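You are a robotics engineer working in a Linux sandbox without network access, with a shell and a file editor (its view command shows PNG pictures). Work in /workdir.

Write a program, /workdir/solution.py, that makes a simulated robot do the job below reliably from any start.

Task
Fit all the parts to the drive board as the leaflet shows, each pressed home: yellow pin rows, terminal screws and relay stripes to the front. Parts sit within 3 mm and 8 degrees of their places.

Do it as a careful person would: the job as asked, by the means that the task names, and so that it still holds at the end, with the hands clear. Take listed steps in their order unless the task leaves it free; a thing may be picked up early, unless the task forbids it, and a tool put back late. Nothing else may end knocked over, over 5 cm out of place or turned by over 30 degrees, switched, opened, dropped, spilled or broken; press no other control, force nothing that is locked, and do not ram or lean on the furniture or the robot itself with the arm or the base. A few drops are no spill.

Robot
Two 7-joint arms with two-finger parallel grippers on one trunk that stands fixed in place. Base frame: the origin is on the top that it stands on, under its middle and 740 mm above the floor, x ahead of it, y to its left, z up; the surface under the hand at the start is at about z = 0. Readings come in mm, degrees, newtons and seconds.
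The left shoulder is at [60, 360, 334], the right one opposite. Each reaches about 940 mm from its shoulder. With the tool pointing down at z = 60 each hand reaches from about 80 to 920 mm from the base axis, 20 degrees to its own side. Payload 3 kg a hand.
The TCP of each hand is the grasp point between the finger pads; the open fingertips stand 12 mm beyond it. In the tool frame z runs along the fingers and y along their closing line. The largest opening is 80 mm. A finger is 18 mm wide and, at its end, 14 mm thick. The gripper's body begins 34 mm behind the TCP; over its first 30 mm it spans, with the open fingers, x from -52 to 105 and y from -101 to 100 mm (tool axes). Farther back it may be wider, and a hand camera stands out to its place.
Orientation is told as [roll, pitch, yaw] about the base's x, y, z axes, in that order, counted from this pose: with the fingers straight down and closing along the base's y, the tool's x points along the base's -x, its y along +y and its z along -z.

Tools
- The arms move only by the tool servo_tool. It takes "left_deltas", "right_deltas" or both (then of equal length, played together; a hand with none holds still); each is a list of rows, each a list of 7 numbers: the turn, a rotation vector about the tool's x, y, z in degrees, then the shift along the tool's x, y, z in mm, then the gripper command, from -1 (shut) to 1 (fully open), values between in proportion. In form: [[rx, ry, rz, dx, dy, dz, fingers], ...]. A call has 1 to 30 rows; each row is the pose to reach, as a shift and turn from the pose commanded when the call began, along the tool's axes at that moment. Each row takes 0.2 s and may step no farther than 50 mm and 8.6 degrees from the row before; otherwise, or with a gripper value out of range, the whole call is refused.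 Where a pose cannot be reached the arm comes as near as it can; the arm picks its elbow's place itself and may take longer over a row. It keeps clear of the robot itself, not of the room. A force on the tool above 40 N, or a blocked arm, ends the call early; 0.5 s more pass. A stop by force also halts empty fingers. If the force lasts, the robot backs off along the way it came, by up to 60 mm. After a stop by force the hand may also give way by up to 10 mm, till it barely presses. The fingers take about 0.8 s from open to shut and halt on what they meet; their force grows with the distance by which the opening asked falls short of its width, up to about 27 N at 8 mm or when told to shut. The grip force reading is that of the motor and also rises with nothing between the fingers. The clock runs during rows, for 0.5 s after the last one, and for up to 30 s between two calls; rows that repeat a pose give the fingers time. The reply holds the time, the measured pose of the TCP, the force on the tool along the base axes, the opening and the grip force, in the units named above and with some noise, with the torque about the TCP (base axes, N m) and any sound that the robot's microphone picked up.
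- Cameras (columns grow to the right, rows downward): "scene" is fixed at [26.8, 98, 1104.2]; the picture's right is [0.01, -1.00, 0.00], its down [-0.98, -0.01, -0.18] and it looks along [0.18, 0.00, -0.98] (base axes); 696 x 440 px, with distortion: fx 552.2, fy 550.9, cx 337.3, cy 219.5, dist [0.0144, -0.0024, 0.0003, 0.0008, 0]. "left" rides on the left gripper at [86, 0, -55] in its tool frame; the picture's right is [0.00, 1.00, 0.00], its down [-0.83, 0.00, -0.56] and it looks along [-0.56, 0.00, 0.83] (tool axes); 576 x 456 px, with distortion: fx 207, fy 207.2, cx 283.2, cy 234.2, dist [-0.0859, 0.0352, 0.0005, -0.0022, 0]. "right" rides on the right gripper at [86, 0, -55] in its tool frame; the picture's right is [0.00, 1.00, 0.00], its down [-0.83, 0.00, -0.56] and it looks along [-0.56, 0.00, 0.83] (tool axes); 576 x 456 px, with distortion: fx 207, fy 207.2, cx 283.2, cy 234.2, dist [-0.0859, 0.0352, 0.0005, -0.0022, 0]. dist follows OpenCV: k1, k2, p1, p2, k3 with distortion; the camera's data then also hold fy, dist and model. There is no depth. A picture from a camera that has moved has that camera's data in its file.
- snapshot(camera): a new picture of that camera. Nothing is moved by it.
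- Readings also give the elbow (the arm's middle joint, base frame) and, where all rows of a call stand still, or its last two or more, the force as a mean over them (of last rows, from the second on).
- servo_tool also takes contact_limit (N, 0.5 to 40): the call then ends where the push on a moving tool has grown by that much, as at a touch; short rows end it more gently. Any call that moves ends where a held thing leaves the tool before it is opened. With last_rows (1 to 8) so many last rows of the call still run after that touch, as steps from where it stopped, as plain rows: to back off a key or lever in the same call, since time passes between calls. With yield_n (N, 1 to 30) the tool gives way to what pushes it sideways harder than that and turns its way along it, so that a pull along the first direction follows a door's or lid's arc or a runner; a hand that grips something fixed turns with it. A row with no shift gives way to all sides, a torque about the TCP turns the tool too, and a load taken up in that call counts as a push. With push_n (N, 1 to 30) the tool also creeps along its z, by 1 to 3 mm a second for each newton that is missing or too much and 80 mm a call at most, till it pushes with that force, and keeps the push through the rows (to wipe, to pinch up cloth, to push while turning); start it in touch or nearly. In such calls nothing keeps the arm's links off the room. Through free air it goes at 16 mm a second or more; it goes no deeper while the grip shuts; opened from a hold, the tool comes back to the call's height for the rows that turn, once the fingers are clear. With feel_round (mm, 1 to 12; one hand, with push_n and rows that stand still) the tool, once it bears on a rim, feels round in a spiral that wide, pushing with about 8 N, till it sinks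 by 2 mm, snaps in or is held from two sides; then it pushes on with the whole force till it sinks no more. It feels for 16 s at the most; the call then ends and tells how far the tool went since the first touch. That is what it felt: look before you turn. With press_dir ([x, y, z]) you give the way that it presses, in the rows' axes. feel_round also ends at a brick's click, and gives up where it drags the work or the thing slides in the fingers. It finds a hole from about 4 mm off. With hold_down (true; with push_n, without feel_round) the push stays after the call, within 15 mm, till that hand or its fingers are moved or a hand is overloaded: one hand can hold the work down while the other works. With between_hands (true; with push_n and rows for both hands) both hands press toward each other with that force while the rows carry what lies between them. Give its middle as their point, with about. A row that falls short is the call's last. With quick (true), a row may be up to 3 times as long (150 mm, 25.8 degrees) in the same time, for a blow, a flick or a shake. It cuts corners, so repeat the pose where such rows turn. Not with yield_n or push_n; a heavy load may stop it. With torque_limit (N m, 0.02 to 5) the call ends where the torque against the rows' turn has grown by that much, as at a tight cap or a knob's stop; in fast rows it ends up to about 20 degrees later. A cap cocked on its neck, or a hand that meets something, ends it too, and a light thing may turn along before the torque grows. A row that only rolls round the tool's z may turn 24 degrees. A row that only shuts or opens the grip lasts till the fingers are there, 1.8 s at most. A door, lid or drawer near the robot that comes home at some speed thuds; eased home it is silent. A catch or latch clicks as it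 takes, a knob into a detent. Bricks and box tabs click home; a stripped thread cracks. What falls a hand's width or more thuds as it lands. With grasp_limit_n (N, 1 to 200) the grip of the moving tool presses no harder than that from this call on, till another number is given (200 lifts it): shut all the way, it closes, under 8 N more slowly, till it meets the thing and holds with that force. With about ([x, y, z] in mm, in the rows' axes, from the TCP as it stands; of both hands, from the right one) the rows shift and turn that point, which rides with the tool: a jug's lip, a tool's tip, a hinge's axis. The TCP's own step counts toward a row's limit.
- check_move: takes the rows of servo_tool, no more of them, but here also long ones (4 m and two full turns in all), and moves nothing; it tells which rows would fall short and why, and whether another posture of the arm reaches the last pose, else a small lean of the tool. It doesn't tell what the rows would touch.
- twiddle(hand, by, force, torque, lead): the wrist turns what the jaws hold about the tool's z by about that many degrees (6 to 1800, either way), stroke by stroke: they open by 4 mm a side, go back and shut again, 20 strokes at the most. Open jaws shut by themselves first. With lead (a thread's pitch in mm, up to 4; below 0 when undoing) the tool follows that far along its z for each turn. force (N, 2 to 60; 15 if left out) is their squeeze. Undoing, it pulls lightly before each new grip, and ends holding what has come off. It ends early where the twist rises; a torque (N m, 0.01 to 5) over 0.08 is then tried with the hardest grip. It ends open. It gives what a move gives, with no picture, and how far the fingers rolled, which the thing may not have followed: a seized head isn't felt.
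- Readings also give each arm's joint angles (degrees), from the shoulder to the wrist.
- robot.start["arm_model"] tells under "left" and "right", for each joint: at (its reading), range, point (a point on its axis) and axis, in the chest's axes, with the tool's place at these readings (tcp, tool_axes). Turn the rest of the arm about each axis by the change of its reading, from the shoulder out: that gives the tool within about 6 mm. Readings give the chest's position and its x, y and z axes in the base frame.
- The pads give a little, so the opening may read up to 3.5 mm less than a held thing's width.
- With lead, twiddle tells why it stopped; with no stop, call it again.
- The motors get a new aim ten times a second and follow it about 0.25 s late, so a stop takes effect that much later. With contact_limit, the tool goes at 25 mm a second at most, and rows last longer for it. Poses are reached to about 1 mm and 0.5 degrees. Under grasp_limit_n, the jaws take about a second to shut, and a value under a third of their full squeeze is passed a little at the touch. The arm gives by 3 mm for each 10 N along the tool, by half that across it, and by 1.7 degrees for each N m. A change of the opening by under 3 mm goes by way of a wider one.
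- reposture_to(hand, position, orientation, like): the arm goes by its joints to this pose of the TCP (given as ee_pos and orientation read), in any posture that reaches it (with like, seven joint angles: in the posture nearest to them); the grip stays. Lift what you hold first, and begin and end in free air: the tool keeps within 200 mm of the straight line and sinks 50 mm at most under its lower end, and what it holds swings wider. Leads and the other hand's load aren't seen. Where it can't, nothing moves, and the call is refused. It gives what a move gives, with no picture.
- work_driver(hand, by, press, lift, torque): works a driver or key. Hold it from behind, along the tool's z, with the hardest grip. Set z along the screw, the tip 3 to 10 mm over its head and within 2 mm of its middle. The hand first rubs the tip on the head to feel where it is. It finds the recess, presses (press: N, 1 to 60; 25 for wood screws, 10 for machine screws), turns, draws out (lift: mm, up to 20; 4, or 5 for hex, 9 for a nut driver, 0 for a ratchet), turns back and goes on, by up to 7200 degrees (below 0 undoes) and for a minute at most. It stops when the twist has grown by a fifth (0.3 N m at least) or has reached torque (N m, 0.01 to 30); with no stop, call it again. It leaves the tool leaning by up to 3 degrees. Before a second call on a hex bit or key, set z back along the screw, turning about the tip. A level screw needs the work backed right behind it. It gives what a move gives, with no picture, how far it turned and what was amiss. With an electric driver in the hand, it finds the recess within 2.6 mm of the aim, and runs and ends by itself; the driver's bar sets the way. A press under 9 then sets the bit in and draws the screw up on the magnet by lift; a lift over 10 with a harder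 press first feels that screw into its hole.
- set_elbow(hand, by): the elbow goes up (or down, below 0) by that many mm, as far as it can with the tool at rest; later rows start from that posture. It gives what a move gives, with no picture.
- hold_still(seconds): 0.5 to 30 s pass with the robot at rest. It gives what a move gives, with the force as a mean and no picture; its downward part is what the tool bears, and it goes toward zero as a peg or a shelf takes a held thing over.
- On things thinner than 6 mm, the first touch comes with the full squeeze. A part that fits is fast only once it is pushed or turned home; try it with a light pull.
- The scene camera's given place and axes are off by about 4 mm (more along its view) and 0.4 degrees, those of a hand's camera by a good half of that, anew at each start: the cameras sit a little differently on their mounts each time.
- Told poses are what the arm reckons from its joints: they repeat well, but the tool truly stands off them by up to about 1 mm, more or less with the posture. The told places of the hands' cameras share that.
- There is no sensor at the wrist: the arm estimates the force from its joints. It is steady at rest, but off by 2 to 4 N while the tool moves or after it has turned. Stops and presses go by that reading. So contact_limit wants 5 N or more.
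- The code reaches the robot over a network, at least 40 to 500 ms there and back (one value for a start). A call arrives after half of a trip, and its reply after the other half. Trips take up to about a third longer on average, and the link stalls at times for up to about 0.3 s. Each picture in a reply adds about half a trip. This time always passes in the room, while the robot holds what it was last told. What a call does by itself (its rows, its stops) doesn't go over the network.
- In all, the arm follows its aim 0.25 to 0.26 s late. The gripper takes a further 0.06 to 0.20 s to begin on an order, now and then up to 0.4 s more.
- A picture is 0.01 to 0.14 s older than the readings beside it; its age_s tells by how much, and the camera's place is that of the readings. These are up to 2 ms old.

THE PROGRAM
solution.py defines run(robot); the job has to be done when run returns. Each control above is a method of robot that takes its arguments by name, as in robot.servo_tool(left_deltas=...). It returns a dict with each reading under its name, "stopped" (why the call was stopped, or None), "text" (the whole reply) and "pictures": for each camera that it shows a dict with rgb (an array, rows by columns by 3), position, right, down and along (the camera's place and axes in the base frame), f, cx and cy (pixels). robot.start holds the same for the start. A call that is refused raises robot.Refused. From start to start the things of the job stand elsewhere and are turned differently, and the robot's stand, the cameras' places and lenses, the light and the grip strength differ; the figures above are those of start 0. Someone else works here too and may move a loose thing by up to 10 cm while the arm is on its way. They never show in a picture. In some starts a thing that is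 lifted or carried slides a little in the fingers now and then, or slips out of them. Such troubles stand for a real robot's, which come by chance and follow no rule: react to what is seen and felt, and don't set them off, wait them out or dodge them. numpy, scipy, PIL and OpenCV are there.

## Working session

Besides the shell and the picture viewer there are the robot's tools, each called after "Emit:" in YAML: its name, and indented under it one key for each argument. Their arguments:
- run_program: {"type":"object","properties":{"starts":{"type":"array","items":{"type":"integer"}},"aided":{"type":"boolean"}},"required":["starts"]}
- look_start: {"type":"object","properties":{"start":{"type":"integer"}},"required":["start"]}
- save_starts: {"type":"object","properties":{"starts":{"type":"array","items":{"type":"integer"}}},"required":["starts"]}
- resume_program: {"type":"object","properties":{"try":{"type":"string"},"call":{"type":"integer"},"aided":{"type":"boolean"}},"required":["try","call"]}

Start 0 reads:
time: 0.0
left_ee_pos: [570.5, 270.8, 277.8]
left_orientation: [0.0, 0.1, 0.1]
left_force: [0.0, 0.0, 0.0]
left_ft_torque: [0.0, 0.0, 0.0]
left_grip_width: 79.9
left_grasp_force: 0.1
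left_joint angles: [5.5, -1.3, 4.4, 128.6, 0.1, 52.8, 9.9]
left_elbow: [133.8, 347.0, 652.0]
right_ee_pos: [552.6, -250.1, 350.0]
right_orientation: [0.1, 0.0, 0.1]
right_force: [0.0, 0.0, 0.0]
right_ft_torque: [0.0, 0.0, 0.0]
right_grip_width: 79.9
right_grasp_force: 0.0
right_joint angles: [6.7, -8.2, 5.6, 125.2, 1.0, 62.9, 11.8]
right_elbow: [94.9, -348.1, 658.0]
chest position: [0.0, 0.0, 334.1]
chest axes: [[1.0, 0.0004, 0.0], [-0.0004, 1.0, 0.0], [0.0, 0.0, 1.0]]
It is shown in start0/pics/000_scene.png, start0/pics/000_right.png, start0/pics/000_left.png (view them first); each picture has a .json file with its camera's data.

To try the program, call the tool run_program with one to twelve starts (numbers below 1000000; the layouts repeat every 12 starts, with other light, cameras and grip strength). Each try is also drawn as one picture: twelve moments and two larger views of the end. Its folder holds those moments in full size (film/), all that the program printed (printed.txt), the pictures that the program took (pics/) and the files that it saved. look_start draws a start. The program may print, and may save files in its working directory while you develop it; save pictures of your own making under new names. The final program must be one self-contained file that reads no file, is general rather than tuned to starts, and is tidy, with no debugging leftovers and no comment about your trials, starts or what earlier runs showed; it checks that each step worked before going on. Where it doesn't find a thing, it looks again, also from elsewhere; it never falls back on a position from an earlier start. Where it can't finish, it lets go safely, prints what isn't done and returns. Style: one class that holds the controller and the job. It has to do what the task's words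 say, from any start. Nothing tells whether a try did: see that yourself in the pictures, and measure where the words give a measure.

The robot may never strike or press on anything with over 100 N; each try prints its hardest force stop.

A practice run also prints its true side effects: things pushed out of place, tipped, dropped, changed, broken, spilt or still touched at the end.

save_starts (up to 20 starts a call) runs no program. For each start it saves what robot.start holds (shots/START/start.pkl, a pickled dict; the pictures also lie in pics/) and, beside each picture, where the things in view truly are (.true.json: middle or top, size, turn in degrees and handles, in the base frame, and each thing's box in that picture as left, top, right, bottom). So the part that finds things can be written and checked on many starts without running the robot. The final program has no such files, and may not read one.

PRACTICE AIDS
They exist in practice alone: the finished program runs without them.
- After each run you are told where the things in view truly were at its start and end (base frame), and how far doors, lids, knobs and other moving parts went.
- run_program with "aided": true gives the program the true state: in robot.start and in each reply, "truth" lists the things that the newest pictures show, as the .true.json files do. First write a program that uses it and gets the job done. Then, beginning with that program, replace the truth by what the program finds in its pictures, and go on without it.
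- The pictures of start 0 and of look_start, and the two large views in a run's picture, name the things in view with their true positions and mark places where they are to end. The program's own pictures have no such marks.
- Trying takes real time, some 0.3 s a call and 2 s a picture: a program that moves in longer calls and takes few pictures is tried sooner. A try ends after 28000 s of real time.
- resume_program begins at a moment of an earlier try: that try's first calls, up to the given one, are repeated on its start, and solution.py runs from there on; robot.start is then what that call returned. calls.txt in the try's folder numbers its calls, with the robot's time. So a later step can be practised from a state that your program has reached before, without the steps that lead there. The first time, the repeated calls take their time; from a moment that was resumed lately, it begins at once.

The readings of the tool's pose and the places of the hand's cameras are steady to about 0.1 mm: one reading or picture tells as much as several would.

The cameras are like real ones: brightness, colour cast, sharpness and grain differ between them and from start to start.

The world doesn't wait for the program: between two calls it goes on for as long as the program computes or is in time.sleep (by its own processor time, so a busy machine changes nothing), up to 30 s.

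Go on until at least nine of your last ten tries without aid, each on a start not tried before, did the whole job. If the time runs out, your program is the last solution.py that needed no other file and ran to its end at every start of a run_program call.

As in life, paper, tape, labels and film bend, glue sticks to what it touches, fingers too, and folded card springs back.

```bash
cd /workdir; ls -laR . | head -50; cat start0/pics/*.json; nproc; free -g
```

```text
.:
total 16
drwxr-xr-x  4 agent agent 4096 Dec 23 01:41 .
drwxr-xr-x 22 root  root  4096 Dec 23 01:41 ..
drwxr-xr-x  2 agent agent 4096 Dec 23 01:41 pics
drwxr-xr-x  3 agent agent 4096 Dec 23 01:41 start0

./pics:
total 8
drwxr-xr-x 2 agent agent 4096 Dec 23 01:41 .
drwxr-xr-x 4 agent agent 4096 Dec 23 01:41 ..

./start0:
total 12
drwxr-xr-x 3 agent agent 4096 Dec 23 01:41 .
drwxr-xr-x 4 agent agent 4096 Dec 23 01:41 ..
drwxr-xr-x 2 agent agent 4096 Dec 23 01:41 pics

./start0/pics:
total 1044
drwxr-xr-x 2 agent agent   4096 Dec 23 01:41 .
drwxr-xr-x 3 agent agent   4096 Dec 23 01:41 ..
-rw-r--r-- 1 agent agent    268 Jan  1  1970 000_left.json
-rw-r--r-- 1 agent agent 352324 Jan  1  1970 000_left.png
-rw-r--r-- 1 agent agent    270 Jan  1  1970 000_right.json
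-rw-r--r-- 1 agent agent 267335 Jan  1  1970 000_right.png
-rw-r--r-- 1 agent agent    269 Jan  1  1970 000_scene.json
-rw-r--r-- 1 agent agent 421776 Jan  1  1970 000_scene.png
{"position": [485.8, 270.3, 332.2], "right": [-0.001, 1.0, 0.001], "down": [0.8282, 0.0002, 0.5604], "along": [0.5604, 0.0014, -0.8282], "f": 207.0, "cx": 283.2, "cy": 234.2, "fy": 207.2, "dist": [-0.0859, 0.0352, 0.0005, -0.0022, 0], "model": "radial", "age_s": 0.05}{"position": [466.2, -250.0, 403.7], "right": [-0.0008, 1.0, 0.0019], "down": [0.8272, -0.0004, 0.562], "along": [0.562, 0.002, -0.8272], "f": 207.0, "cx": 283.2, "cy": 234.2, "fy": 207.2, "dist": [-0.0859, 0.0352, 0.0005, -0.0022, 0], "model": "radial", "age_s": 0.022}{"position": [26.8, 98.0, 1104.2], "right": [0.0119, -0.9999, 0.0], "down": [-0.9838, -0.0118, -0.179], "along": [0.179, 0.0021, -0.9839], "f": 552.2, "cx": 337.3, "cy": 219.5, "fy": 550.9, "dist": [0.0144, -0.0024, 0.0003, 0.0008, 0], "model": "radial", "age_s": 0.12}2
               total        used        free      shared  buff/cache   available
Mem:               3           0           3           0           0           3
Swap:              0           0           0
```

View /workdir/start0/pics/000_scene.png

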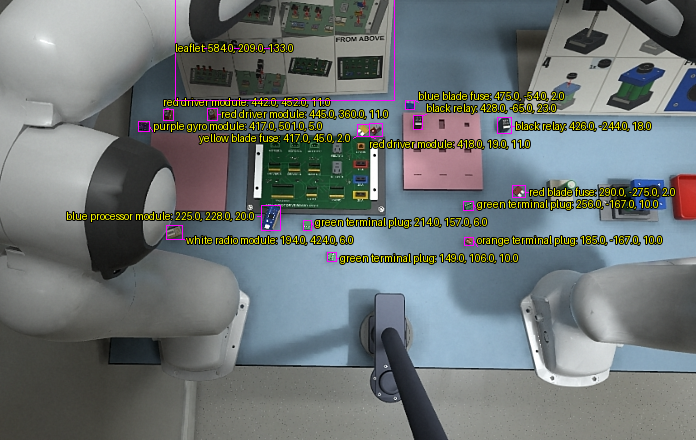

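View /workdir/start0/pics/000_right.png

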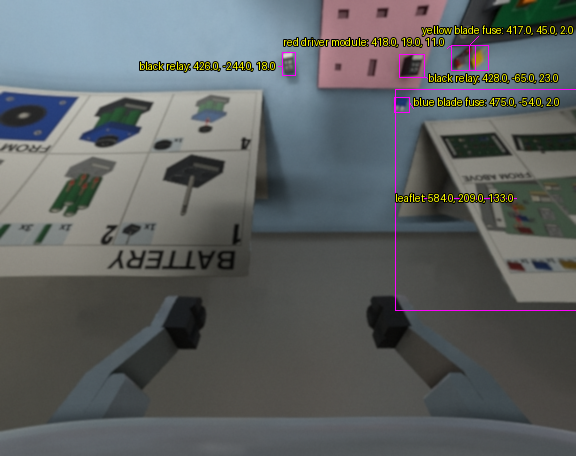

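View /workdir/start0/pics/000_left.png

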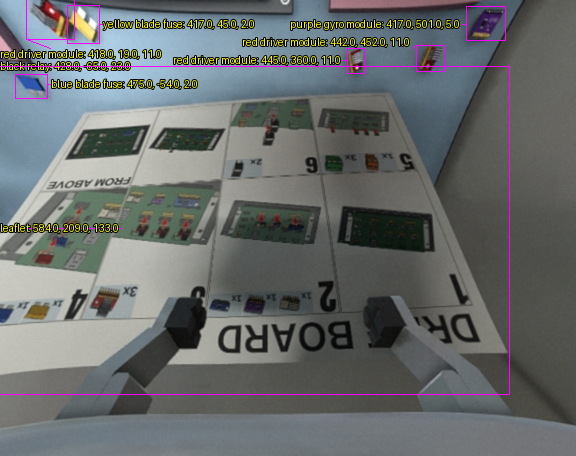

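Emit:
save_starts:
  starts: [0,1,2,3,4,5,6,7,8,9,10,11]

```text
shots/0: start.pkl, pics/000_scene.true.json, pics/000_right.true.json, pics/000_left.true.json
shots/1: start.pkl, pics/000_scene.true.json, pics/000_right.true.json, pics/000_left.true.json
shots/2: start.pkl, pics/000_scene.true.json, pics/000_right.true.json, pics/000_left.true.json
shots/3: start.pkl, pics/000_scene.true.json, pics/000_right.true.json, pics/000_left.true.json
shots/4: start.pkl, pics/000_scene.true.json, pics/000_right.true.json, pics/000_left.true.json
shots/5: start.pkl, pics/000_scene.true.json, pics/000_right.true.json, pics/000_left.true.json
shots/6: start.pkl, pics/000_scene.true.json, pics/000_right.true.json, pics/000_left.true.json
shots/7: start.pkl, pics/000_scene.true.json, pics/000_right.true.json, pics/000_left.true.json
shots/8: start.pkl, pics/000_scene.true.json, pics/000_right.true.json, pics/000_left.true.json
shots/9: start.pkl, pics/000_scene.true.json, pics/000_right.true.json, pics/000_left.true.json
shots/10: start.pkl, pics/000_scene.true.json, pics/000_right.true.json, pics/000_left.true.json
shots/11: start.pkl, pics/000_scene.true.json, pics/000_right.true.json, pics/000_left.true.json
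```

```bash
cd /workdir; ls -R shots/0; cat shots/0/pics/000_scene.true.json; echo; python3 -c "
import pickle
d=pickle.load(open('shots/0/start.pkl','rb'))
for k,v in d.items():
    if k=='pictures':
        for c,p in v.items():
            print(c,{a:(b.shape if a=='rgb' else b) for a,b in p.items()})
    else: print(k,repr(v))
"; python3 -V; pip list 2>/dev/null
```

```text
shots/0:
pics
start.pkl

shots/0/pics:
000_left.json
000_left.png
000_left.true.json
000_right.json
000_right.png
000_right.true.json
000_scene.json
000_scene.png
000_scene.true.json
{"time_s": 0.0, "things": [{"name": "blue processor module", "centre": [225.0, 228.0, 20.0], "size": [46.0, 25.0, 13.0], "yaw": -19.0, "tilt": 5, "foot_top_z": [11.0, 29.0], "box": [261, 205, 280, 230]}, {"name": "purple gyro module", "centre": [417.0, 501.0, 5.0], "size": [21.0, 18.0, 10.0], "yaw": 83.0, "tilt": 0, "foot_top_z": [0.0, 10.0], "box": [138, 121, 149, 131]}, {"name": "white radio module", "centre": [194.0, 424.0, 6.0], "size": [30.0, 20.0, 13.0], "yaw": -70.0, "tilt": 0, "foot_top_z": [0.0, 13.0], "box": [166, 225, 182, 239]}, {"name": "red driver module", "centre": [445.0, 360.0, 11.0], "size": [21.0, 15.0, 22.0], "yaw": 20.0, "tilt": 0, "foot_top_z": [0.0, 22.0], "box": [207, 108, 217, 120]}, {"name": "green terminal plug", "centre": [214.0, 157.0, 6.0], "size": [15.0, 12.0, 20.0], "yaw": 84.0, "tilt": 90, "foot_top_z": [0.0, 13.0], "box": [303, 220, 311, 230]}, {"name": "red driver module", "centre": [442.0, 452.0, 11.0], "size": [21.0, 15.0, 22.0], "yaw": -8.0, "tilt": 0, "foot_top_z": [0.0, 22.0], "box": [163, 109, 173, 120]}, {"name": "green terminal plug", "centre": [256.0, -167.0, 10.0], "size": [15.0, 12.0, 20.0], "yaw": -68.0, "tilt": 0, "foot_top_z": [0.0, 20.0], "box": [463, 201, 473, 210]},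 {"name": "red driver module", "centre": [418.0, 19.0, 11.0], "size": [21.0, 15.0, 22.0], "yaw": 131.0, "tilt": 0, "foot_top_z": [0.0, 22.0], "box": [369, 123, 382, 136]}, {"name": "green terminal plug", "centre": [149.0, 106.0, 10.0], "size": [15.0, 12.0, 20.0], "yaw": 160.0, "tilt": 0, "foot_top_z": [0.0, 20.0], "box": [327, 252, 336, 261]}, {"name": "orange terminal plug", "centre": [185.0, -167.0, 10.0], "size": [10.0, 12.0, 20.0], "yaw": 58.0, "tilt": 0, "foot_top_z": [0.0, 20.0], "box": [464, 237, 473, 245]}, {"name": "black relay", "centre": [428.0, -65.0, 23.0], "size": [16.0, 23.0, 35.0], "yaw": -90.0, "tilt": 0, "foot_top_z": [5.0, 40.0], "box": [413, 115, 422, 129]}, {"name": "black relay", "centre": [426.0, -244.0, 18.0], "size": [16.0, 23.0, 35.0], "yaw": -82.0, "tilt": 0, "foot_top_z": [0.0, 35.0], "box": [497, 117, 511, 133]}, {"name": "red blade fuse", "centre": [290.0, -275.0, 2.0], "size": [19.0, 5.0, 19.0], "yaw": 140.0, "tilt": 87, "foot_top_z": [-1.0, 5.0], "box": [512, 185, 525, 197]}, {"name": "blue blade fuse", "centre": [475.0, -54.0, 2.0], "size": [19.0, 5.0, 19.0], "yaw": -94.0, "tilt": 87, "foot_top_z": [-1.0, 5.0], "box": [405, 100, 414, 109]}, {"name": "yellow blade fuse", "centre": [417.0, 45.0, 2.0], "size": [19.0, 5.0, 19.0], "yaw": 43.0, "tilt": 87, "foot_top_z": [-1.0, 5.0], "box": [357, 124, 369, 136]}, {"name": "leaflet", "centre": [584.0, 209.0, 133.0], "size": [420.0, 193.0, 265.0], "yaw": -87.0, "tilt": 0, "foot_top_z": [0.0, 265.0], "box": [175, -8, 394, 100]}]}
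stopped None
text 'time: 0.0\nleft_ee_pos: [570.5, 270.8, 277.8]\nleft_orientation: [0.0, 0.1, 0.1]\nleft_force: [0.0, 0.0, 0.0]\nleft_ft_torque: [0.0, 0.0, 0.0]\nleft_grip_width: 79.9\nleft_grasp_force: 0.1\nleft_joint angles: [5.5, -1.3, 4.4, 128.6, 0.1, 52.8, 9.9]\nleft_elbow: [133.8, 347.0, 652.0]\nright_ee_pos: [552.6, -250.1, 350.0]\nright_orientation: [0.1, 0.0, 0.1]\nright_force: [0.0, 0.0, 0.0]\nright_ft_torque: [0.0, 0.0, 0.0]\nright_grip_width: 79.9\nright_grasp_force: 0.0\nright_joint angles: [6.7, -8.2, 5.6, 125.2, 1.0, 62.9, 11.8]\nright_elbow: [94.9, -348.1, 658.0]\nchest position: [0.0, 0.0, 334.1]\nchest axes: [[1.0, 0.0004, 0.0], [-0.0004, 1.0, 0.0], [0.0, 0.0, 1.0]]'
time 0.0
left_ee_pos [570.5, 270.8, 277.8]
left_orientation [0.0, 0.1, 0.1]
left_force [0.0, 0.0, 0.0]
left_ft_torque [0.0, 0.0, 0.0]
left_grip_width 79.9
left_grasp_force 0.1
left_joint angles [5.5, -1.3, 4.4, 128.6, 0.1, 52.8, 9.9]
left_elbow [133.8, 347.0, 652.0]
right_ee_pos [552.6, -250.1, 350.0]
right_orientation [0.1, 0.0, 0.1]
right_force [0.0, 0.0, 0.0]
right_ft_torque [0.0, 0.0, 0.0]
right_grip_width 79.9
right_grasp_force 0.0
right_joint angles [6.7, -8.2, 5.6, 125.2, 1.0, 62.9, 11.8]
right_elbow [94.9, -348.1, 658.0]
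chest position [0.0, 0.0, 334.1]
chest axes [[1.0, 0.0004, 0.0], [-0.0004, 1.0, 0.0], [0.0, 0.0, 1.0]]
scene {'position': array([  26.8,   98. , 1104.2]), 'right': array([ 0.0119, -0.9999,  0.    ]), 'down': array([-0.9838, -0.0118, -0.179 ]), 'along': array([ 0.179 ,  0.0021, -0.9839]), 'f': 552.2, 'cx': 337.3, 'cy': 219.5, 'fy': 550.9, 'dist': array([ 0.0144, -0.0024,  0.0003,  0.0008,  0.    ]), 'model': 'radial', 'age_s': 0.12, 'rgb': (440, 696, 3)}
right {'position': array([ 466.2, -250. ,  403.7]), 'right': array([-8.0e-04,  1.0e+00,  1.9e-03]), 'down': array([ 8.272e-01, -4.000e-04,  5.620e-01]), 'along': array([ 0.562 ,  0.002 , -0.8272]), 'f': 207.0, 'cx': 283.2, 'cy': 234.2, 'fy': 207.2, 'dist': array([-0.0859,  0.0352,  0.0005, -0.0022,  0.    ]), 'model': 'radial', 'age_s': 0.022, 'rgb': (456, 576, 3)}
left {'position': array([485.8, 270.3, 332.2]), 'right': array([-0.001,  1.   ,  0.001]), 'down': array([8.282e-01, 2.000e-04, 5.604e-01]), 'along': array([ 0.5604,  0.0014, -0.8282]), 'f': 207.0, 'cx': 283.2, 'cy': 234.2, 'fy': 207.2, 'dist': array([-0.0859,  0.0352,  0.0005, -0.0022,  0.    ]), 'model': 'radial', 'age_s': 0.05, 'rgb': (456, 576, 3)}
arm_model {'left': {'at': [5.55, -1.34, 4.37, 128.6, 0.11, 52.8, 9.89], 'range': [[-164.0, 164.0], [-99.0, 99.0], [-164.0, 164.0], [6.0, 174.0], [-164.0, 164.0], [-33.0, 179.0], [-209.0, 119.0]], 'point': [[60.0, 360.0, 0.0], [60.0, 360.0, 0.0], [52.7, 360.7, 315.9], [133.9, 346.5, 317.9], [484.2, 285.6, 151.0], [484.2, 285.6, 151.0], [570.8, 270.6, 43.9]], 'axis': [[0.0, 0.0, -1.0], [0.0966, 0.9953, 0.0], [0.0232, -0.0023, -0.9997], [0.1722, 0.9851, 0.0018], [-0.7841, 0.136, 0.6056], [0.1711, 0.9853, 0.0003], [0.0012, -0.0005, 1.0]], 'slides': [False, False, False, False, False, False, False], 'tcp': [570.6, 270.6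, -56.1], 'tool_axes': [[-1.0, -0.0007, 0.0012], [-0.0007, 1.0, 0.0005], [-0.0012, 0.0005, -1.0]]}, 'right': {'at': [6.68, -8.18, 5.64, 125.23, 0.97, 62.87, 11.77], 'range': [[-164.0, 164.0], [-99.0, 99.0], [-164.0, 164.0], [6.0, 174.0], [-164.0, 164.0], [-33.0, 179.0], [-209.0, 119.0]], 'point': [[60.0, -360.0, 0.0], [60.0, -360.0, 0.0], [15.4, -365.2, 312.8], [95.1, -347.7, 324.5], [466.2, -268.5, 223.1], [466.2, -268.5, 223.1], [552.4, -250.4, 116.2]], 'axis': [[0.0, 0.0, 1.0], [-0.1162, 0.9932, 0.0], [-0.1413, -0.0165, 0.9898], [-0.2123, 0.9771, -0.014], [0.8714, 0.1828, -0.4553], [-0.2048, 0.9788, 0.0012], [0.0005, 0.0013, -1.0]], 'slides': [False, False, False, False, False, False, False], 'tcp': [552.5, -250.3, 16.2], 'tool_axes': [[-1.0, -0.0007, -0.0005], [-0.0008, 1.0, 0.0013], [0.0005, 0.0013, -1.0]]}}
Python 3.13.15
```

```bash
cd /workdir; python3 -c "
import numpy, scipy, cv2, PIL
print(numpy.__version__, scipy.__version__, cv2.__version__, PIL.__version__)
import importlib.metadata as m
print([ (d.metadata['Name']) for d in m.distributions()])
"; which gcc g++ cc clang; python3 - <<'E'
import json
for s in range(12):
    T={}
    print('---',s)
    d=json.load(open(f'/workdir/shots/{s}/pics/000_scene.true.json'))
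    for t in d['things']:
        print('  ',t['name'].ljust(24),t['centre'],t['size'],t['yaw'],t['tilt'],t['foot_top_z'], {k:v for k,v in t.items() if k not in('name','centre','size','yaw','tilt','foot_top_z','box')} or '')
E
```

```text
2.3.5 1.16.1 4.12.0 12.3.0
['opencv-python-headless', 'PyOpenGL', 'scipy', 'pillow', 'fsspec', 'numpy', 'absl-py', 'glfw', 'mujoco', 'etils', 'typing_extensions', 'importlib_resources', 'zipp']
--- 0
   blue processor module    [225.0, 228.0, 20.0] [46.0, 25.0, 13.0] -19.0 5 [11.0, 29.0] 
   purple gyro module       [417.0, 501.0, 5.0] [21.0, 18.0, 10.0] 83.0 0 [0.0, 10.0] 
   white radio module       [194.0, 424.0, 6.0] [30.0, 20.0, 13.0] -70.0 0 [0.0, 13.0] 
   red driver module        [445.0, 360.0, 11.0] [21.0, 15.0, 22.0] 20.0 0 [0.0, 22.0] 
   green terminal plug      [214.0, 157.0, 6.0] [15.0, 12.0, 20.0] 84.0 90 [0.0, 13.0] 
   red driver module        [442.0, 452.0, 11.0] [21.0, 15.0, 22.0] -8.0 0 [0.0, 22.0] 
   green terminal plug      [256.0, -167.0, 10.0] [15.0, 12.0, 20.0] -68.0 0 [0.0, 20.0] 
   red driver module        [418.0, 19.0, 11.0] [21.0, 15.0, 22.0] 131.0 0 [0.0, 22.0] 
   green terminal plug      [149.0, 106.0, 10.0] [15.0, 12.0, 20.0] 160.0 0 [0.0, 20.0] 
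   orange terminal plug     [185.0, -167.0, 10.0] [10.0, 12.0, 20.0] 58.0 0 [0.0, 20.0] 
   black relay              [428.0, -65.0, 23.0] [16.0, 23.0, 35.0] -90.0 0 [5.0, 40.0] 
   black relay              [426.0, -244.0, 18.0] [16.0, 23.0, 35.0] -82.0 0 [0.0, 35.0] 
   red blade fuse           [290.0, -275.0, 2.0] [19.0, 5.0, 19.0] 140.0 87 [-1.0, 5.0] 
   blue blade fuse          [475.0, -54.0, 2.0] [19.0, 5.0, 19.0] -94.0 87 [-1.0, 5.0] 
   yellow blade fuse        [417.0, 45.0, 2.0] [19.0, 5.0, 19.0] 43.0 87 [-1.0, 5.0] 
   leaflet                  [584.0, 209.0, 133.0] [420.0, 193.0, 265.0] -87.0 0 [0.0, 265.0] 
--- 1
   blue processor module    [431.0, 295.0, 7.0] [46.0, 25.0, 13.0] -100.0 0 [0.0, 13.0] 
   purple gyro module       [352.0, 391.0, 19.0] [21.0, 18.0, 10.0] 164.0 0 [14.0, 24.0] 
   white radio module       [416.0, 85.0, 9.0] [30.0, 20.0, 13.0] -12.0 16 [-1.0, 20.0] 
   red driver module        [455.0, 416.0, 11.0] [21.0, 15.0, 22.0] 18.0 0 [0.0, 22.0] 
   green terminal plug      [138.0, 27.0, 10.0] [15.0, 12.0, 20.0] -34.0 0 [0.0, 20.0] 
   red driver module        [398.0, 517.0, 11.0] [21.0, 15.0, 22.0] -117.0 0 [0.0, 22.0] 
   green terminal plug      [397.0, -133.0, 10.0] [15.0, 12.0, 20.0] 74.0 0 [0.0, 20.0] 
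   red driver module        [454.0, 485.0, 11.0] [21.0, 15.0, 22.0] 167.0 0 [0.0, 22.0] 
   green terminal plug      [281.0, -264.0, 10.0] [15.0, 12.0, 20.0] -93.0 0 [0.0, 20.0] 
   orange terminal plug     [264.0, -222.0, 10.0] [10.0, 12.0, 20.0] 16.0 0 [0.0, 20.0] 
   black relay              [390.0, 7.0, 24.0] [16.0, 23.0, 35.0] -13.0 0 [6.0, 41.0] 
   black relay              [323.0, -108.0, 23.0] [16.0, 23.0, 35.0] 86.0 0 [5.0, 40.0] 
   red blade fuse           [141.0, 94.0, 2.0] [19.0, 5.0, 19.0] 47.0 87 [-1.0, 5.0] 
   blue blade fuse          [408.0, -96.0, 2.0] [19.0, 5.0, 19.0] 79.0 87 [-1.0, 5.0] 
   yellow blade fuse        [434.0, 183.0, 2.0] [19.0, 5.0, 19.0] -115.0 87 [-1.0, 5.0] 
   leaflet                  [587.0, 79.0, 133.0] [420.0, 193.0, 265.0] -95.0 0 [0.0, 265.0] 
--- 2
   blue processor module    [398.0, 294.0, 10.0] [46.0, 25.0, 13.0] -22.0 15 [0.0, 19.0] 
   purple gyro module       [246.0, 453.0, 19.0] [21.0, 18.0, 10.0] 159.0 0 [14.0, 24.0] 
   white radio module       [193.0, 300.0, 6.0] [30.0, 20.0, 13.0] 138.0 0 [0.0, 13.0] 
   red driver module        [440.0, 379.0, 8.0] [21.0, 15.0, 22.0] 133.0 123 [-7.0, 23.0] 
   green terminal plug      [478.0, -123.0, 10.0] [15.0, 12.0, 20.0] 10.0 0 [0.0, 20.0] 
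   red driver module        [421.0, 474.0, 11.0] [21.0, 15.0, 22.0] -36.0 0 [0.0, 22.0] 
   green terminal plug      [221.0, -270.0, 10.0] [15.0, 12.0, 20.0] -49.0 0 [0.0, 20.0] 
   red driver module        [336.0, 522.0, 11.0] [21.0, 15.0, 22.0] 9.0 0 [0.0, 22.0] 
   green terminal plug      [83.0, -65.0, 10.0] [15.0, 12.0, 20.0] 7.0 0 [0.0, 20.0] 
   orange terminal plug     [449.0, 62.0, 10.0] [10.0, 12.0, 20.0] -92.0 0 [0.0, 20.0] 
   black relay              [398.0, -25.0, 12.0] [16.0, 23.0, 35.0] 1.0 90 [0.0, 23.0] 
   black relay              [382.0, -132.0, 23.0] [16.0, 23.0, 35.0] 89.0 0 [5.0, 40.0] 
   red blade fuse           [461.0, 21.0, 2.0] [19.0, 5.0, 19.0] -50.0 87 [-1.0, 5.0] 
   blue blade fuse          [412.0, 191.0, 6.0] [19.0, 5.0, 19.0] 10.0 90 [0.0, 11.0] 
   yellow blade fuse        [287.0, -14.0, 2.0] [19.0, 5.0, 19.0] 40.0 87 [-1.0, 5.0] 
   module pad               [320.0, 402.0, 7.0] [160.0, 164.0, 14.0] -90.0 0 [0.0, 14.0] 
--- 3
   blue processor module    [336.0, 431.0, 12.0] [46.0, 25.0, 13.0] 99.0 38 [-1.0, 25.0] 
   purple gyro module       [314.0, 333.0, 5.0] [21.0, 18.0, 10.0] 55.0 180 [0.0, 10.0] 
   white radio module       [286.0, 344.0, 6.0] [30.0, 20.0, 13.0] 164.0 0 [0.0, 13.0] 
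   red driver module        [392.0, 302.0, 11.0] [21.0, 15.0, 22.0] -144.0 0 [0.0, 22.0] 
   green terminal plug      [188.0, -162.0, 10.0] [15.0, 12.0, 20.0] 76.0 0 [0.0, 20.0] 
   red driver module        [189.0, 214.0, 11.0] [21.0, 15.0, 22.0] -177.0 0 [0.0, 22.0] 
   green terminal plug      [143.0, -47.0, 10.0] [15.0, 12.0, 20.0] 70.0 0 [0.0, 20.0] 
   red driver module        [423.0, 204.0, 11.0] [21.0, 15.0, 22.0] 33.0 0 [0.0, 22.0] 
   green terminal plug      [449.0, -92.0, 10.0] [15.0, 12.0, 20.0] -146.0 0 [0.0, 20.0] 
   orange terminal plug     [506.0, -193.0, 10.0] [10.0, 12.0, 20.0] 99.0 0 [0.0, 20.0] 
   black relay              [392.0, 13.0, 24.0] [16.0, 23.0, 35.0] -32.0 0 [6.0, 41.0] 
   black relay              [376.0, -122.0, 23.0] [16.0, 23.0, 35.0] 90.0 0 [5.0, 40.0] 
   red blade fuse           [319.0, -31.0, 2.0] [19.0, 5.0, 19.0] -157.0 87 [-1.0, 5.0] 
   blue blade fuse          [452.0, -135.0, 2.0] [19.0, 5.0, 19.0] -20.0 87 [-1.0, 5.0] 
   yellow blade fuse        [140.0, 57.0, 2.0] [19.0, 5.0, 19.0] 169.0 87 [-1.0, 5.0] 
   leaflet                  [605.0, 88.0, 133.0] [420.0, 193.0, 265.0] -98.0 0 [0.0, 265.0] 
--- 4
   blue processor module    [189.0, 699.0, 21.0] [46.0, 25.0, 13.0] 167.0 0 [14.0, 27.0] 
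   purple gyro module       [127.0, 614.0, 5.0] [21.0, 18.0, 10.0] -168.0 0 [0.0, 10.0] 
   white radio module       [385.0, 678.0, 6.0] [30.0, 20.0, 13.0] -174.0 0 [0.0, 13.0] 
   red driver module        [378.0, 545.0, 11.0] [21.0, 15.0, 22.0] 135.0 0 [0.0, 22.0] 
   green terminal plug      [271.0, -31.0, 10.0] [15.0, 12.0, 20.0] 5.0 0 [0.0, 20.0] 
   red driver module        [150.0, 448.0, 11.0] [21.0, 15.0, 22.0] -93.0 0 [0.0, 22.0] 
   green terminal plug      [403.0, 409.0, 10.0] [15.0, 12.0, 20.0] 36.0 0 [0.0, 20.0] 
   red driver module        [125.0, 544.0, 11.0] [21.0, 15.0, 22.0] 39.0 0 [0.0, 22.0] 
   green terminal plug      [479.0, 195.0, 10.0] [15.0, 12.0, 20.0] 144.0 0 [0.0, 20.0] 
   orange terminal plug     [415.0, 259.0, 10.0] [10.0, 12.0, 20.0] 45.0 0 [0.0, 20.0] 
   black relay              [291.0, 221.0, 12.0] [16.0, 23.0, 35.0] -169.0 90 [0.0, 23.0] 
   black relay              [311.0, 119.0, 23.0] [16.0, 23.0, 35.0] 93.0 0 [5.0, 40.0] 
   red blade fuse           [160.0, 161.0, 2.0] [19.0, 5.0, 19.0] 9.0 87 [-1.0, 5.0] 
   blue blade fuse          [36.0, 98.0, 2.0] [19.0, 5.0, 19.0] -45.0 87 [-1.0, 5.0] 
   yellow blade fuse        [406.0, 314.0, 2.0] [19.0, 5.0, 19.0] -134.0 87 [-1.0, 5.0] 
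   leaflet                  [504.0, -245.0, 133.0] [420.0, 193.0, 265.0] -90.0 0 [0.0, 265.0] 
--- 5
   blue processor module    [350.0, 458.0, 21.0] [46.0, 25.0, 13.0] -14.0 0 [14.0, 27.0] 
   white radio module       [198.0, 277.0, 6.0] [30.0, 20.0, 13.0] -31.0 0 [0.0, 13.0] 
   red driver module        [419.0, 597.0, 11.0] [21.0, 15.0, 22.0] -91.0 0 [0.0, 22.0] 
   green terminal plug      [185.0, -171.0, 10.0] [15.0, 12.0, 20.0] 23.0 0 [0.0, 20.0] 
   red driver module        [447.0, 417.0, 11.0] [21.0, 15.0, 22.0] -25.0 0 [0.0, 22.0] 
   green terminal plug      [252.0, 99.0, 16.0] [15.0, 12.0, 20.0] -120.0 0 [6.0, 26.0] 
   red driver module        [452.0, 519.0, 11.0] [21.0, 15.0, 22.0] -8.0 0 [0.0, 22.0] 
   green terminal plug      [408.0, -112.0, 10.0] [15.0, 12.0, 20.0] 140.0 0 [0.0, 20.0] 
   orange terminal plug     [440.0, 20.0, 10.0] [10.0, 12.0, 20.0] 14.0 0 [0.0, 20.0] 
   black relay              [342.0, 102.0, 24.0] [16.0, 23.0, 35.0] -101.0 0 [6.0, 41.0] 
   black relay              [336.0, -47.0, 23.0] [16.0, 23.0, 35.0] 86.0 0 [5.0, 40.0] 
   red blade fuse           [402.0, 30.0, 2.0] [19.0, 5.0, 19.0] 133.0 87 [-1.0, 5.0] 
   blue blade fuse          [446.0, -48.0, 2.0] [19.0, 5.0, 19.0] 97.0 87 [-1.0, 5.0] 
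   yellow blade fuse        [154.0, 83.0, 2.0] [19.0, 5.0, 19.0] 134.0 87 [-1.0, 5.0] 
   leaflet                  [586.0, 161.0, 133.0] [420.0, 193.0, 265.0] -92.0 0 [0.0, 265.0] 
   module pad               [320.0, 502.0, 7.0] [160.0, 164.0, 14.0] -90.0 0 [0.0, 14.0] 
--- 6
   blue processor module    [443.0, 633.0, 7.0] [46.0, 25.0, 13.0] -4.0 0 [0.0, 13.0] 
   purple gyro module       [305.0, 584.0, 19.0] [21.0, 18.0, 10.0] 21.0 0 [14.0, 24.0] 
   green terminal plug      [401.0, 217.0, 16.0] [15.0, 12.0, 20.0] -173.0 0 [6.0, 26.0] 
   red driver module        [241.0, 737.0, 4.0] [21.0, 15.0, 22.0] -180.0 71 [-7.0, 15.0] 
   green terminal plug      [460.0, 248.0, 10.0] [15.0, 12.0, 20.0] -111.0 0 [0.0, 20.0] 
   red driver module        [395.0, 469.0, 17.0] [21.0, 15.0, 22.0] -99.0 0 [6.0, 28.0] 
   green terminal plug      [87.0, 225.0, 10.0] [15.0, 12.0, 20.0] 123.0 0 [0.0, 20.0] 
   orange terminal plug     [417.0, 182.0, 10.0] [10.0, 12.0, 20.0] 74.0 0 [0.0, 20.0] 
   black relay              [346.0, 94.0, 23.0] [16.0, 23.0, 35.0] -91.0 0 [5.0, 40.0] 
   black relay              [346.0, 42.0, 23.0] [16.0, 23.0, 35.0] 89.0 0 [5.0, 40.0] 
   red blade fuse           [383.0, 115.0, 2.0] [19.0, 5.0, 19.0] 81.0 87 [-1.0, 5.0] 
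   blue blade fuse          [456.0, 148.0, 2.0] [19.0, 5.0, 19.0] -160.0 87 [-1.0, 5.0] 
   yellow blade fuse        [411.0, 337.0, 6.0] [19.0, 5.0, 19.0] 171.0 90 [0.0, 12.0] 
   leaflet                  [620.0, 291.0, 133.0] [420.0, 193.0, 265.0] -95.0 0 [0.0, 265.0] 
   slotted pad              [290.0, 43.0, 8.0] [160.0, 164.0, 15.0] -91.0 0 [0.0, 15.0] 
   module pad               [320.0, 602.0, 7.0] [160.0, 164.0, 14.0] -90.0 0 [0.0, 14.0] 
--- 7
   purple gyro module       [410.0, 472.0, 5.0] [21.0, 18.0, 10.0] 142.0 0 [0.0, 10.0] 
   red driver module        [366.0, 526.0, 11.0] [21.0, 15.0, 22.0] 97.0 0 [0.0, 22.0] 
   green terminal plug      [449.0, -76.0, 10.0] [15.0, 12.0, 20.0] 166.0 0 [0.0, 20.0] 
   red driver module        [297.0, 498.0, 25.0] [21.0, 15.0, 22.0] -137.0 0 [14.0, 36.0] 
   green terminal plug      [149.0, 256.0, 10.0] [15.0, 12.0, 20.0] -135.0 0 [0.0, 20.0] 
   red driver module        [229.0, 593.0, 25.0] [21.0, 15.0, 22.0] -38.0 0 [14.0, 36.0] 
   green terminal plug      [228.0, -105.0, 10.0] [15.0, 12.0, 20.0] -116.0 0 [0.0, 20.0] 
   orange terminal plug     [379.0, 324.0, 10.0] [10.0, 12.0, 20.0] -49.0 0 [0.0, 20.0] 
   black relay              [353.0, 90.0, 23.0] [16.0, 23.0, 35.0] -92.0 0 [5.0, 40.0] 
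   black relay              [351.0, 39.0, 23.0] [16.0, 23.0, 35.0] 88.0 0 [5.0, 40.0] 
   red blade fuse           [42.0, 218.0, 2.0] [19.0, 5.0, 19.0] 44.0 87 [-1.0, 5.0] 
   blue blade fuse          [198.0, 148.0, 8.0] [19.0, 5.0, 19.0] 151.0 87 [5.0, 11.0] 
   yellow blade fuse        [128.0, -65.0, 2.0] [19.0, 5.0, 19.0] 31.0 87 [-1.0, 5.0] 
   leaflet                  [520.0, 198.0, 133.0] [420.0, 193.0, 265.0] -93.0 0 [0.0, 265.0] 
   module pad               [275.0, 540.0, 7.0] [160.0, 164.0, 14.0] -88.0 0 [0.0, 14.0] 
   slotted pad              [295.0, 40.0, 8.0] [160.0, 164.0, 15.0] -92.0 0 [0.0, 15.0] 
--- 8
   blue processor module    [146.0, 647.0, 7.0] [46.0, 25.0, 13.0] 129.0 0 [0.0, 13.0] 
   purple gyro module       [197.0, 419.0, 5.0] [21.0, 18.0, 10.0] -83.0 0 [0.0, 10.0] 
   white radio module       [228.0, 575.0, 6.0] [30.0, 20.0, 13.0] -16.0 0 [0.0, 13.0] 
   red driver module        [382.0, 742.0, -2.0] [21.0, 15.0, 22.0] -180.0 170 [-14.0, 10.0] 
   green terminal plug      [358.0, -43.0, 10.0] [15.0, 12.0, 20.0] 130.0 0 [0.0, 20.0] 
   red driver module        [205.0, 515.0, 11.0] [21.0, 15.0, 22.0] 106.0 0 [0.0, 22.0] 
   green terminal plug      [457.0, 113.0, 10.0] [15.0, 12.0, 20.0] 156.0 0 [0.0, 20.0] 
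   red driver module        [297.0, 564.0, 25.0] [21.0, 15.0, 22.0] -117.0 0 [14.0, 36.0] 
   green terminal plug      [171.0, 10.0, 10.0] [15.0, 12.0, 20.0] 81.0 0 [0.0, 20.0] 
   orange terminal plug     [454.0, 43.0, 10.0] [10.0, 12.0, 20.0] 52.0 0 [0.0, 20.0] 
   black relay              [358.0, 202.0, 24.0] [16.0, 23.0, 35.0] 97.0 0 [6.0, 41.0] 
   black relay              [376.0, 78.0, 23.0] [16.0, 23.0, 35.0] 90.0 0 [5.0, 40.0] 
   red blade fuse           [178.0, 179.0, 2.0] [19.0, 5.0, 19.0] -4.0 87 [-1.0, 5.0] 
   blue blade fuse          [438.0, 275.0, 2.0] [19.0, 5.0, 19.0] 120.0 87 [-1.0, 5.0] 
   yellow blade fuse        [133.0, -41.0, 2.0] [19.0, 5.0, 19.0] 50.0 87 [-1.0, 5.0] 
   leaflet                  [608.0, 351.0, 133.0] [420.0, 193.0, 265.0] -94.0 0 [0.0, 265.0] 
--- 9
   blue processor module    [456.0, 445.0, 7.0] [46.0, 25.0, 13.0] -126.0 0 [0.0, 13.0] 
   purple gyro module       [260.0, 606.0, 5.0] [21.0, 18.0, 10.0] -158.0 0 [0.0, 10.0] 
   white radio module       [555.0, 458.0, 6.0] [30.0, 20.0, 13.0] 116.0 0 [0.0, 13.0] 
   red driver module        [334.0, 397.0, 11.0] [21.0, 15.0, 22.0] -79.0 0 [0.0, 22.0] 
   green terminal plug      [468.0, -58.0, 10.0] [15.0, 12.0, 20.0] 24.0 0 [0.0, 20.0] 
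   red driver module        [395.0, 635.0, 7.0] [21.0, 15.0, 22.0] 85.0 90 [-4.0, 17.0] 
   green terminal plug      [249.0, 87.0, 10.0] [15.0, 12.0, 20.0] 110.0 0 [0.0, 20.0] 
   red driver module        [248.0, 398.0, 11.0] [21.0, 15.0, 22.0] -89.0 0 [0.0, 22.0] 
   green terminal plug      [479.0, 141.0, 10.0] [15.0, 12.0, 20.0] 87.0 0 [0.0, 20.0] 
   orange terminal plug     [310.0, 87.0, 10.0] [10.0, 12.0, 20.0] 168.0 0 [0.0, 20.0] 
   black relay              [376.0, 30.0, 23.0] [16.0, 23.0, 35.0] -90.0 0 [5.0, 40.0] 
   black relay              [413.0, -146.0, 18.0] [16.0, 23.0, 35.0] -91.0 0 [0.0, 35.0] 
   red blade fuse           [214.0, 187.0, 2.0] [19.0, 5.0, 19.0] -84.0 87 [-1.0, 5.0] 
   blue blade fuse          [108.0, 19.0, 2.0] [19.0, 5.0, 19.0] 176.0 87 [-1.0, 5.0] 
   yellow blade fuse        [178.0, 205.0, 2.0] [19.0, 5.0, 19.0] -150.0 87 [-1.0, 5.0] 
   module pad               [320.0, 502.0, 7.0] [160.0, 164.0, 14.0] -90.0 0 [0.0, 14.0] 
--- 10
   blue processor module    [454.0, 364.0, 7.0] [46.0, 25.0, 13.0] -80.0 0 [0.0, 13.0] 
   purple gyro module       [429.0, 437.0, 5.0] [21.0, 18.0, 10.0] 172.0 0 [0.0, 10.0] 
   white radio module       [150.0, 225.0, 6.0] [30.0, 20.0, 13.0] -70.0 0 [0.0, 13.0] 
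   red driver module        [455.0, 558.0, 11.0] [21.0, 15.0, 22.0] -147.0 0 [0.0, 22.0] 
   green terminal plug      [337.0, -144.0, 10.0] [15.0, 12.0, 20.0] -109.0 0 [0.0, 20.0] 
   red driver module        [440.0, 246.0, 11.0] [21.0, 15.0, 22.0] 151.0 0 [0.0, 22.0] 
   green terminal plug      [270.0, 106.0, 16.0] [15.0, 12.0, 20.0] -105.0 0 [6.0, 26.0] 
   red driver module        [360.0, 602.0, 7.0] [21.0, 15.0, 22.0] 15.0 105 [-3.0, 18.0] 
   green terminal plug      [429.0, -174.0, 10.0] [15.0, 12.0, 20.0] -6.0 0 [0.0, 20.0] 
   orange terminal plug     [177.0, -172.0, 10.0] [10.0, 12.0, 20.0] -140.0 0 [0.0, 20.0] 
   black relay              [444.0, 169.0, 18.0] [16.0, 23.0, 35.0] -41.0 0 [0.0, 35.0] 
   black relay              [376.0, -22.0, 23.0] [16.0, 23.0, 35.0] 90.0 0 [5.0, 40.0] 
   red blade fuse           [458.0, 3.0, 2.0] [19.0, 5.0, 19.0] 173.0 87 [-1.0, 5.0] 
   blue blade fuse          [376.0, -144.0, 2.0] [19.0, 5.0, 19.0] -25.0 87 [-1.0, 5.0] 
   yellow blade fuse        [118.0, 95.0, 2.0] [19.0, 5.0, 19.0] -20.0 87 [-1.0, 5.0] 
   module pad               [303.0, 492.0, 7.0] [160.0, 164.0, 14.0] -86.0 0 [0.0, 14.0] 
--- 11
   blue processor module    [180.0, 213.0, 7.0] [46.0, 25.0, 13.0] -29.0 0 [0.0, 13.0] 
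   red driver module        [305.0, 393.0, 11.0] [21.0, 15.0, 22.0] 30.0 0 [0.0, 22.0] 
   green terminal plug      [434.0, 214.0, 10.0] [15.0, 12.0, 20.0] -173.0 0 [0.0, 20.0] 
   red driver module        [442.0, 586.0, 11.0] [21.0, 15.0, 22.0] 0.0 0 [0.0, 22.0] 
   green terminal plug      [157.0, -34.0, 10.0] [15.0, 12.0, 20.0] -125.0 0 [0.0, 20.0] 
   red driver module        [328.0, 611.0, 11.0] [21.0, 15.0, 22.0] -1.0 0 [0.0, 22.0] 
   green terminal plug      [205.0, -67.0, 10.0] [15.0, 12.0, 20.0] -9.0 0 [0.0, 20.0] 
   orange terminal plug     [171.0, -96.0, 10.0] [10.0, 12.0, 20.0] 84.0 0 [0.0, 20.0] 
   black relay              [381.0, 110.0, 24.0] [16.0, 23.0, 35.0] -56.0 0 [6.0, 41.0] 
   black relay              [376.0, -22.0, 23.0] [16.0, 23.0, 35.0] 90.0 0 [5.0, 40.0] 
   red blade fuse           [455.0, 12.0, 2.0] [19.0, 5.0, 19.0] 78.0 87 [-1.0, 5.0] 
   blue blade fuse          [454.0, 171.0, 2.0] [19.0, 5.0, 19.0] 55.0 87 [-1.0, 5.0] 
   yellow blade fuse        [201.0, -148.0, 2.0] [19.0, 5.0, 19.0] 162.0 87 [-1.0, 5.0] 
   leaflet                  [617.0, 288.0, 133.0] [420.0, 193.0, 265.0] -93.0 0 [0.0, 265.0] 
   slotted pad              [320.0, -22.0, 8.0] [160.0, 164.0, 15.0] -90.0 0 [0.0, 15.0] 
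   module pad               [320.0, 502.0, 7.0] [160.0, 164.0, 14.0] -90.0 0 [0.0, 14.0] which: no gcc in (/usr/local/sbin:/usr/local/bin:/usr/sbin:/usr/bin:/sbin:/bin)
which: no g++ in (/usr/local/sbin:/usr/local/bin:/usr/sbin:/usr/bin:/sbin:/bin)
which: no cc in (/usr/local/sbin:/usr/local/bin:/usr/sbin:/usr/bin:/sbin:/bin)
which: no clang in (/usr/local/sbin:/usr/local/bin:/usr/sbin:/usr/bin:/sbin:/bin)
```

```bash
cd /workdir; mkdir -p v; python3 - <<'E'
from PIL import Image
for g in range(3):
    W=Image.new('RGB',(696*2,440*2))
    for i in range(4):
        W.paste(Image.open(f'shots/{g*4+i}/pics/000_scene.png'),((i%2)*696,(i//2)*440))
    W.save(f'v/sc{g}.png')
E
```

```text
(no output)
```

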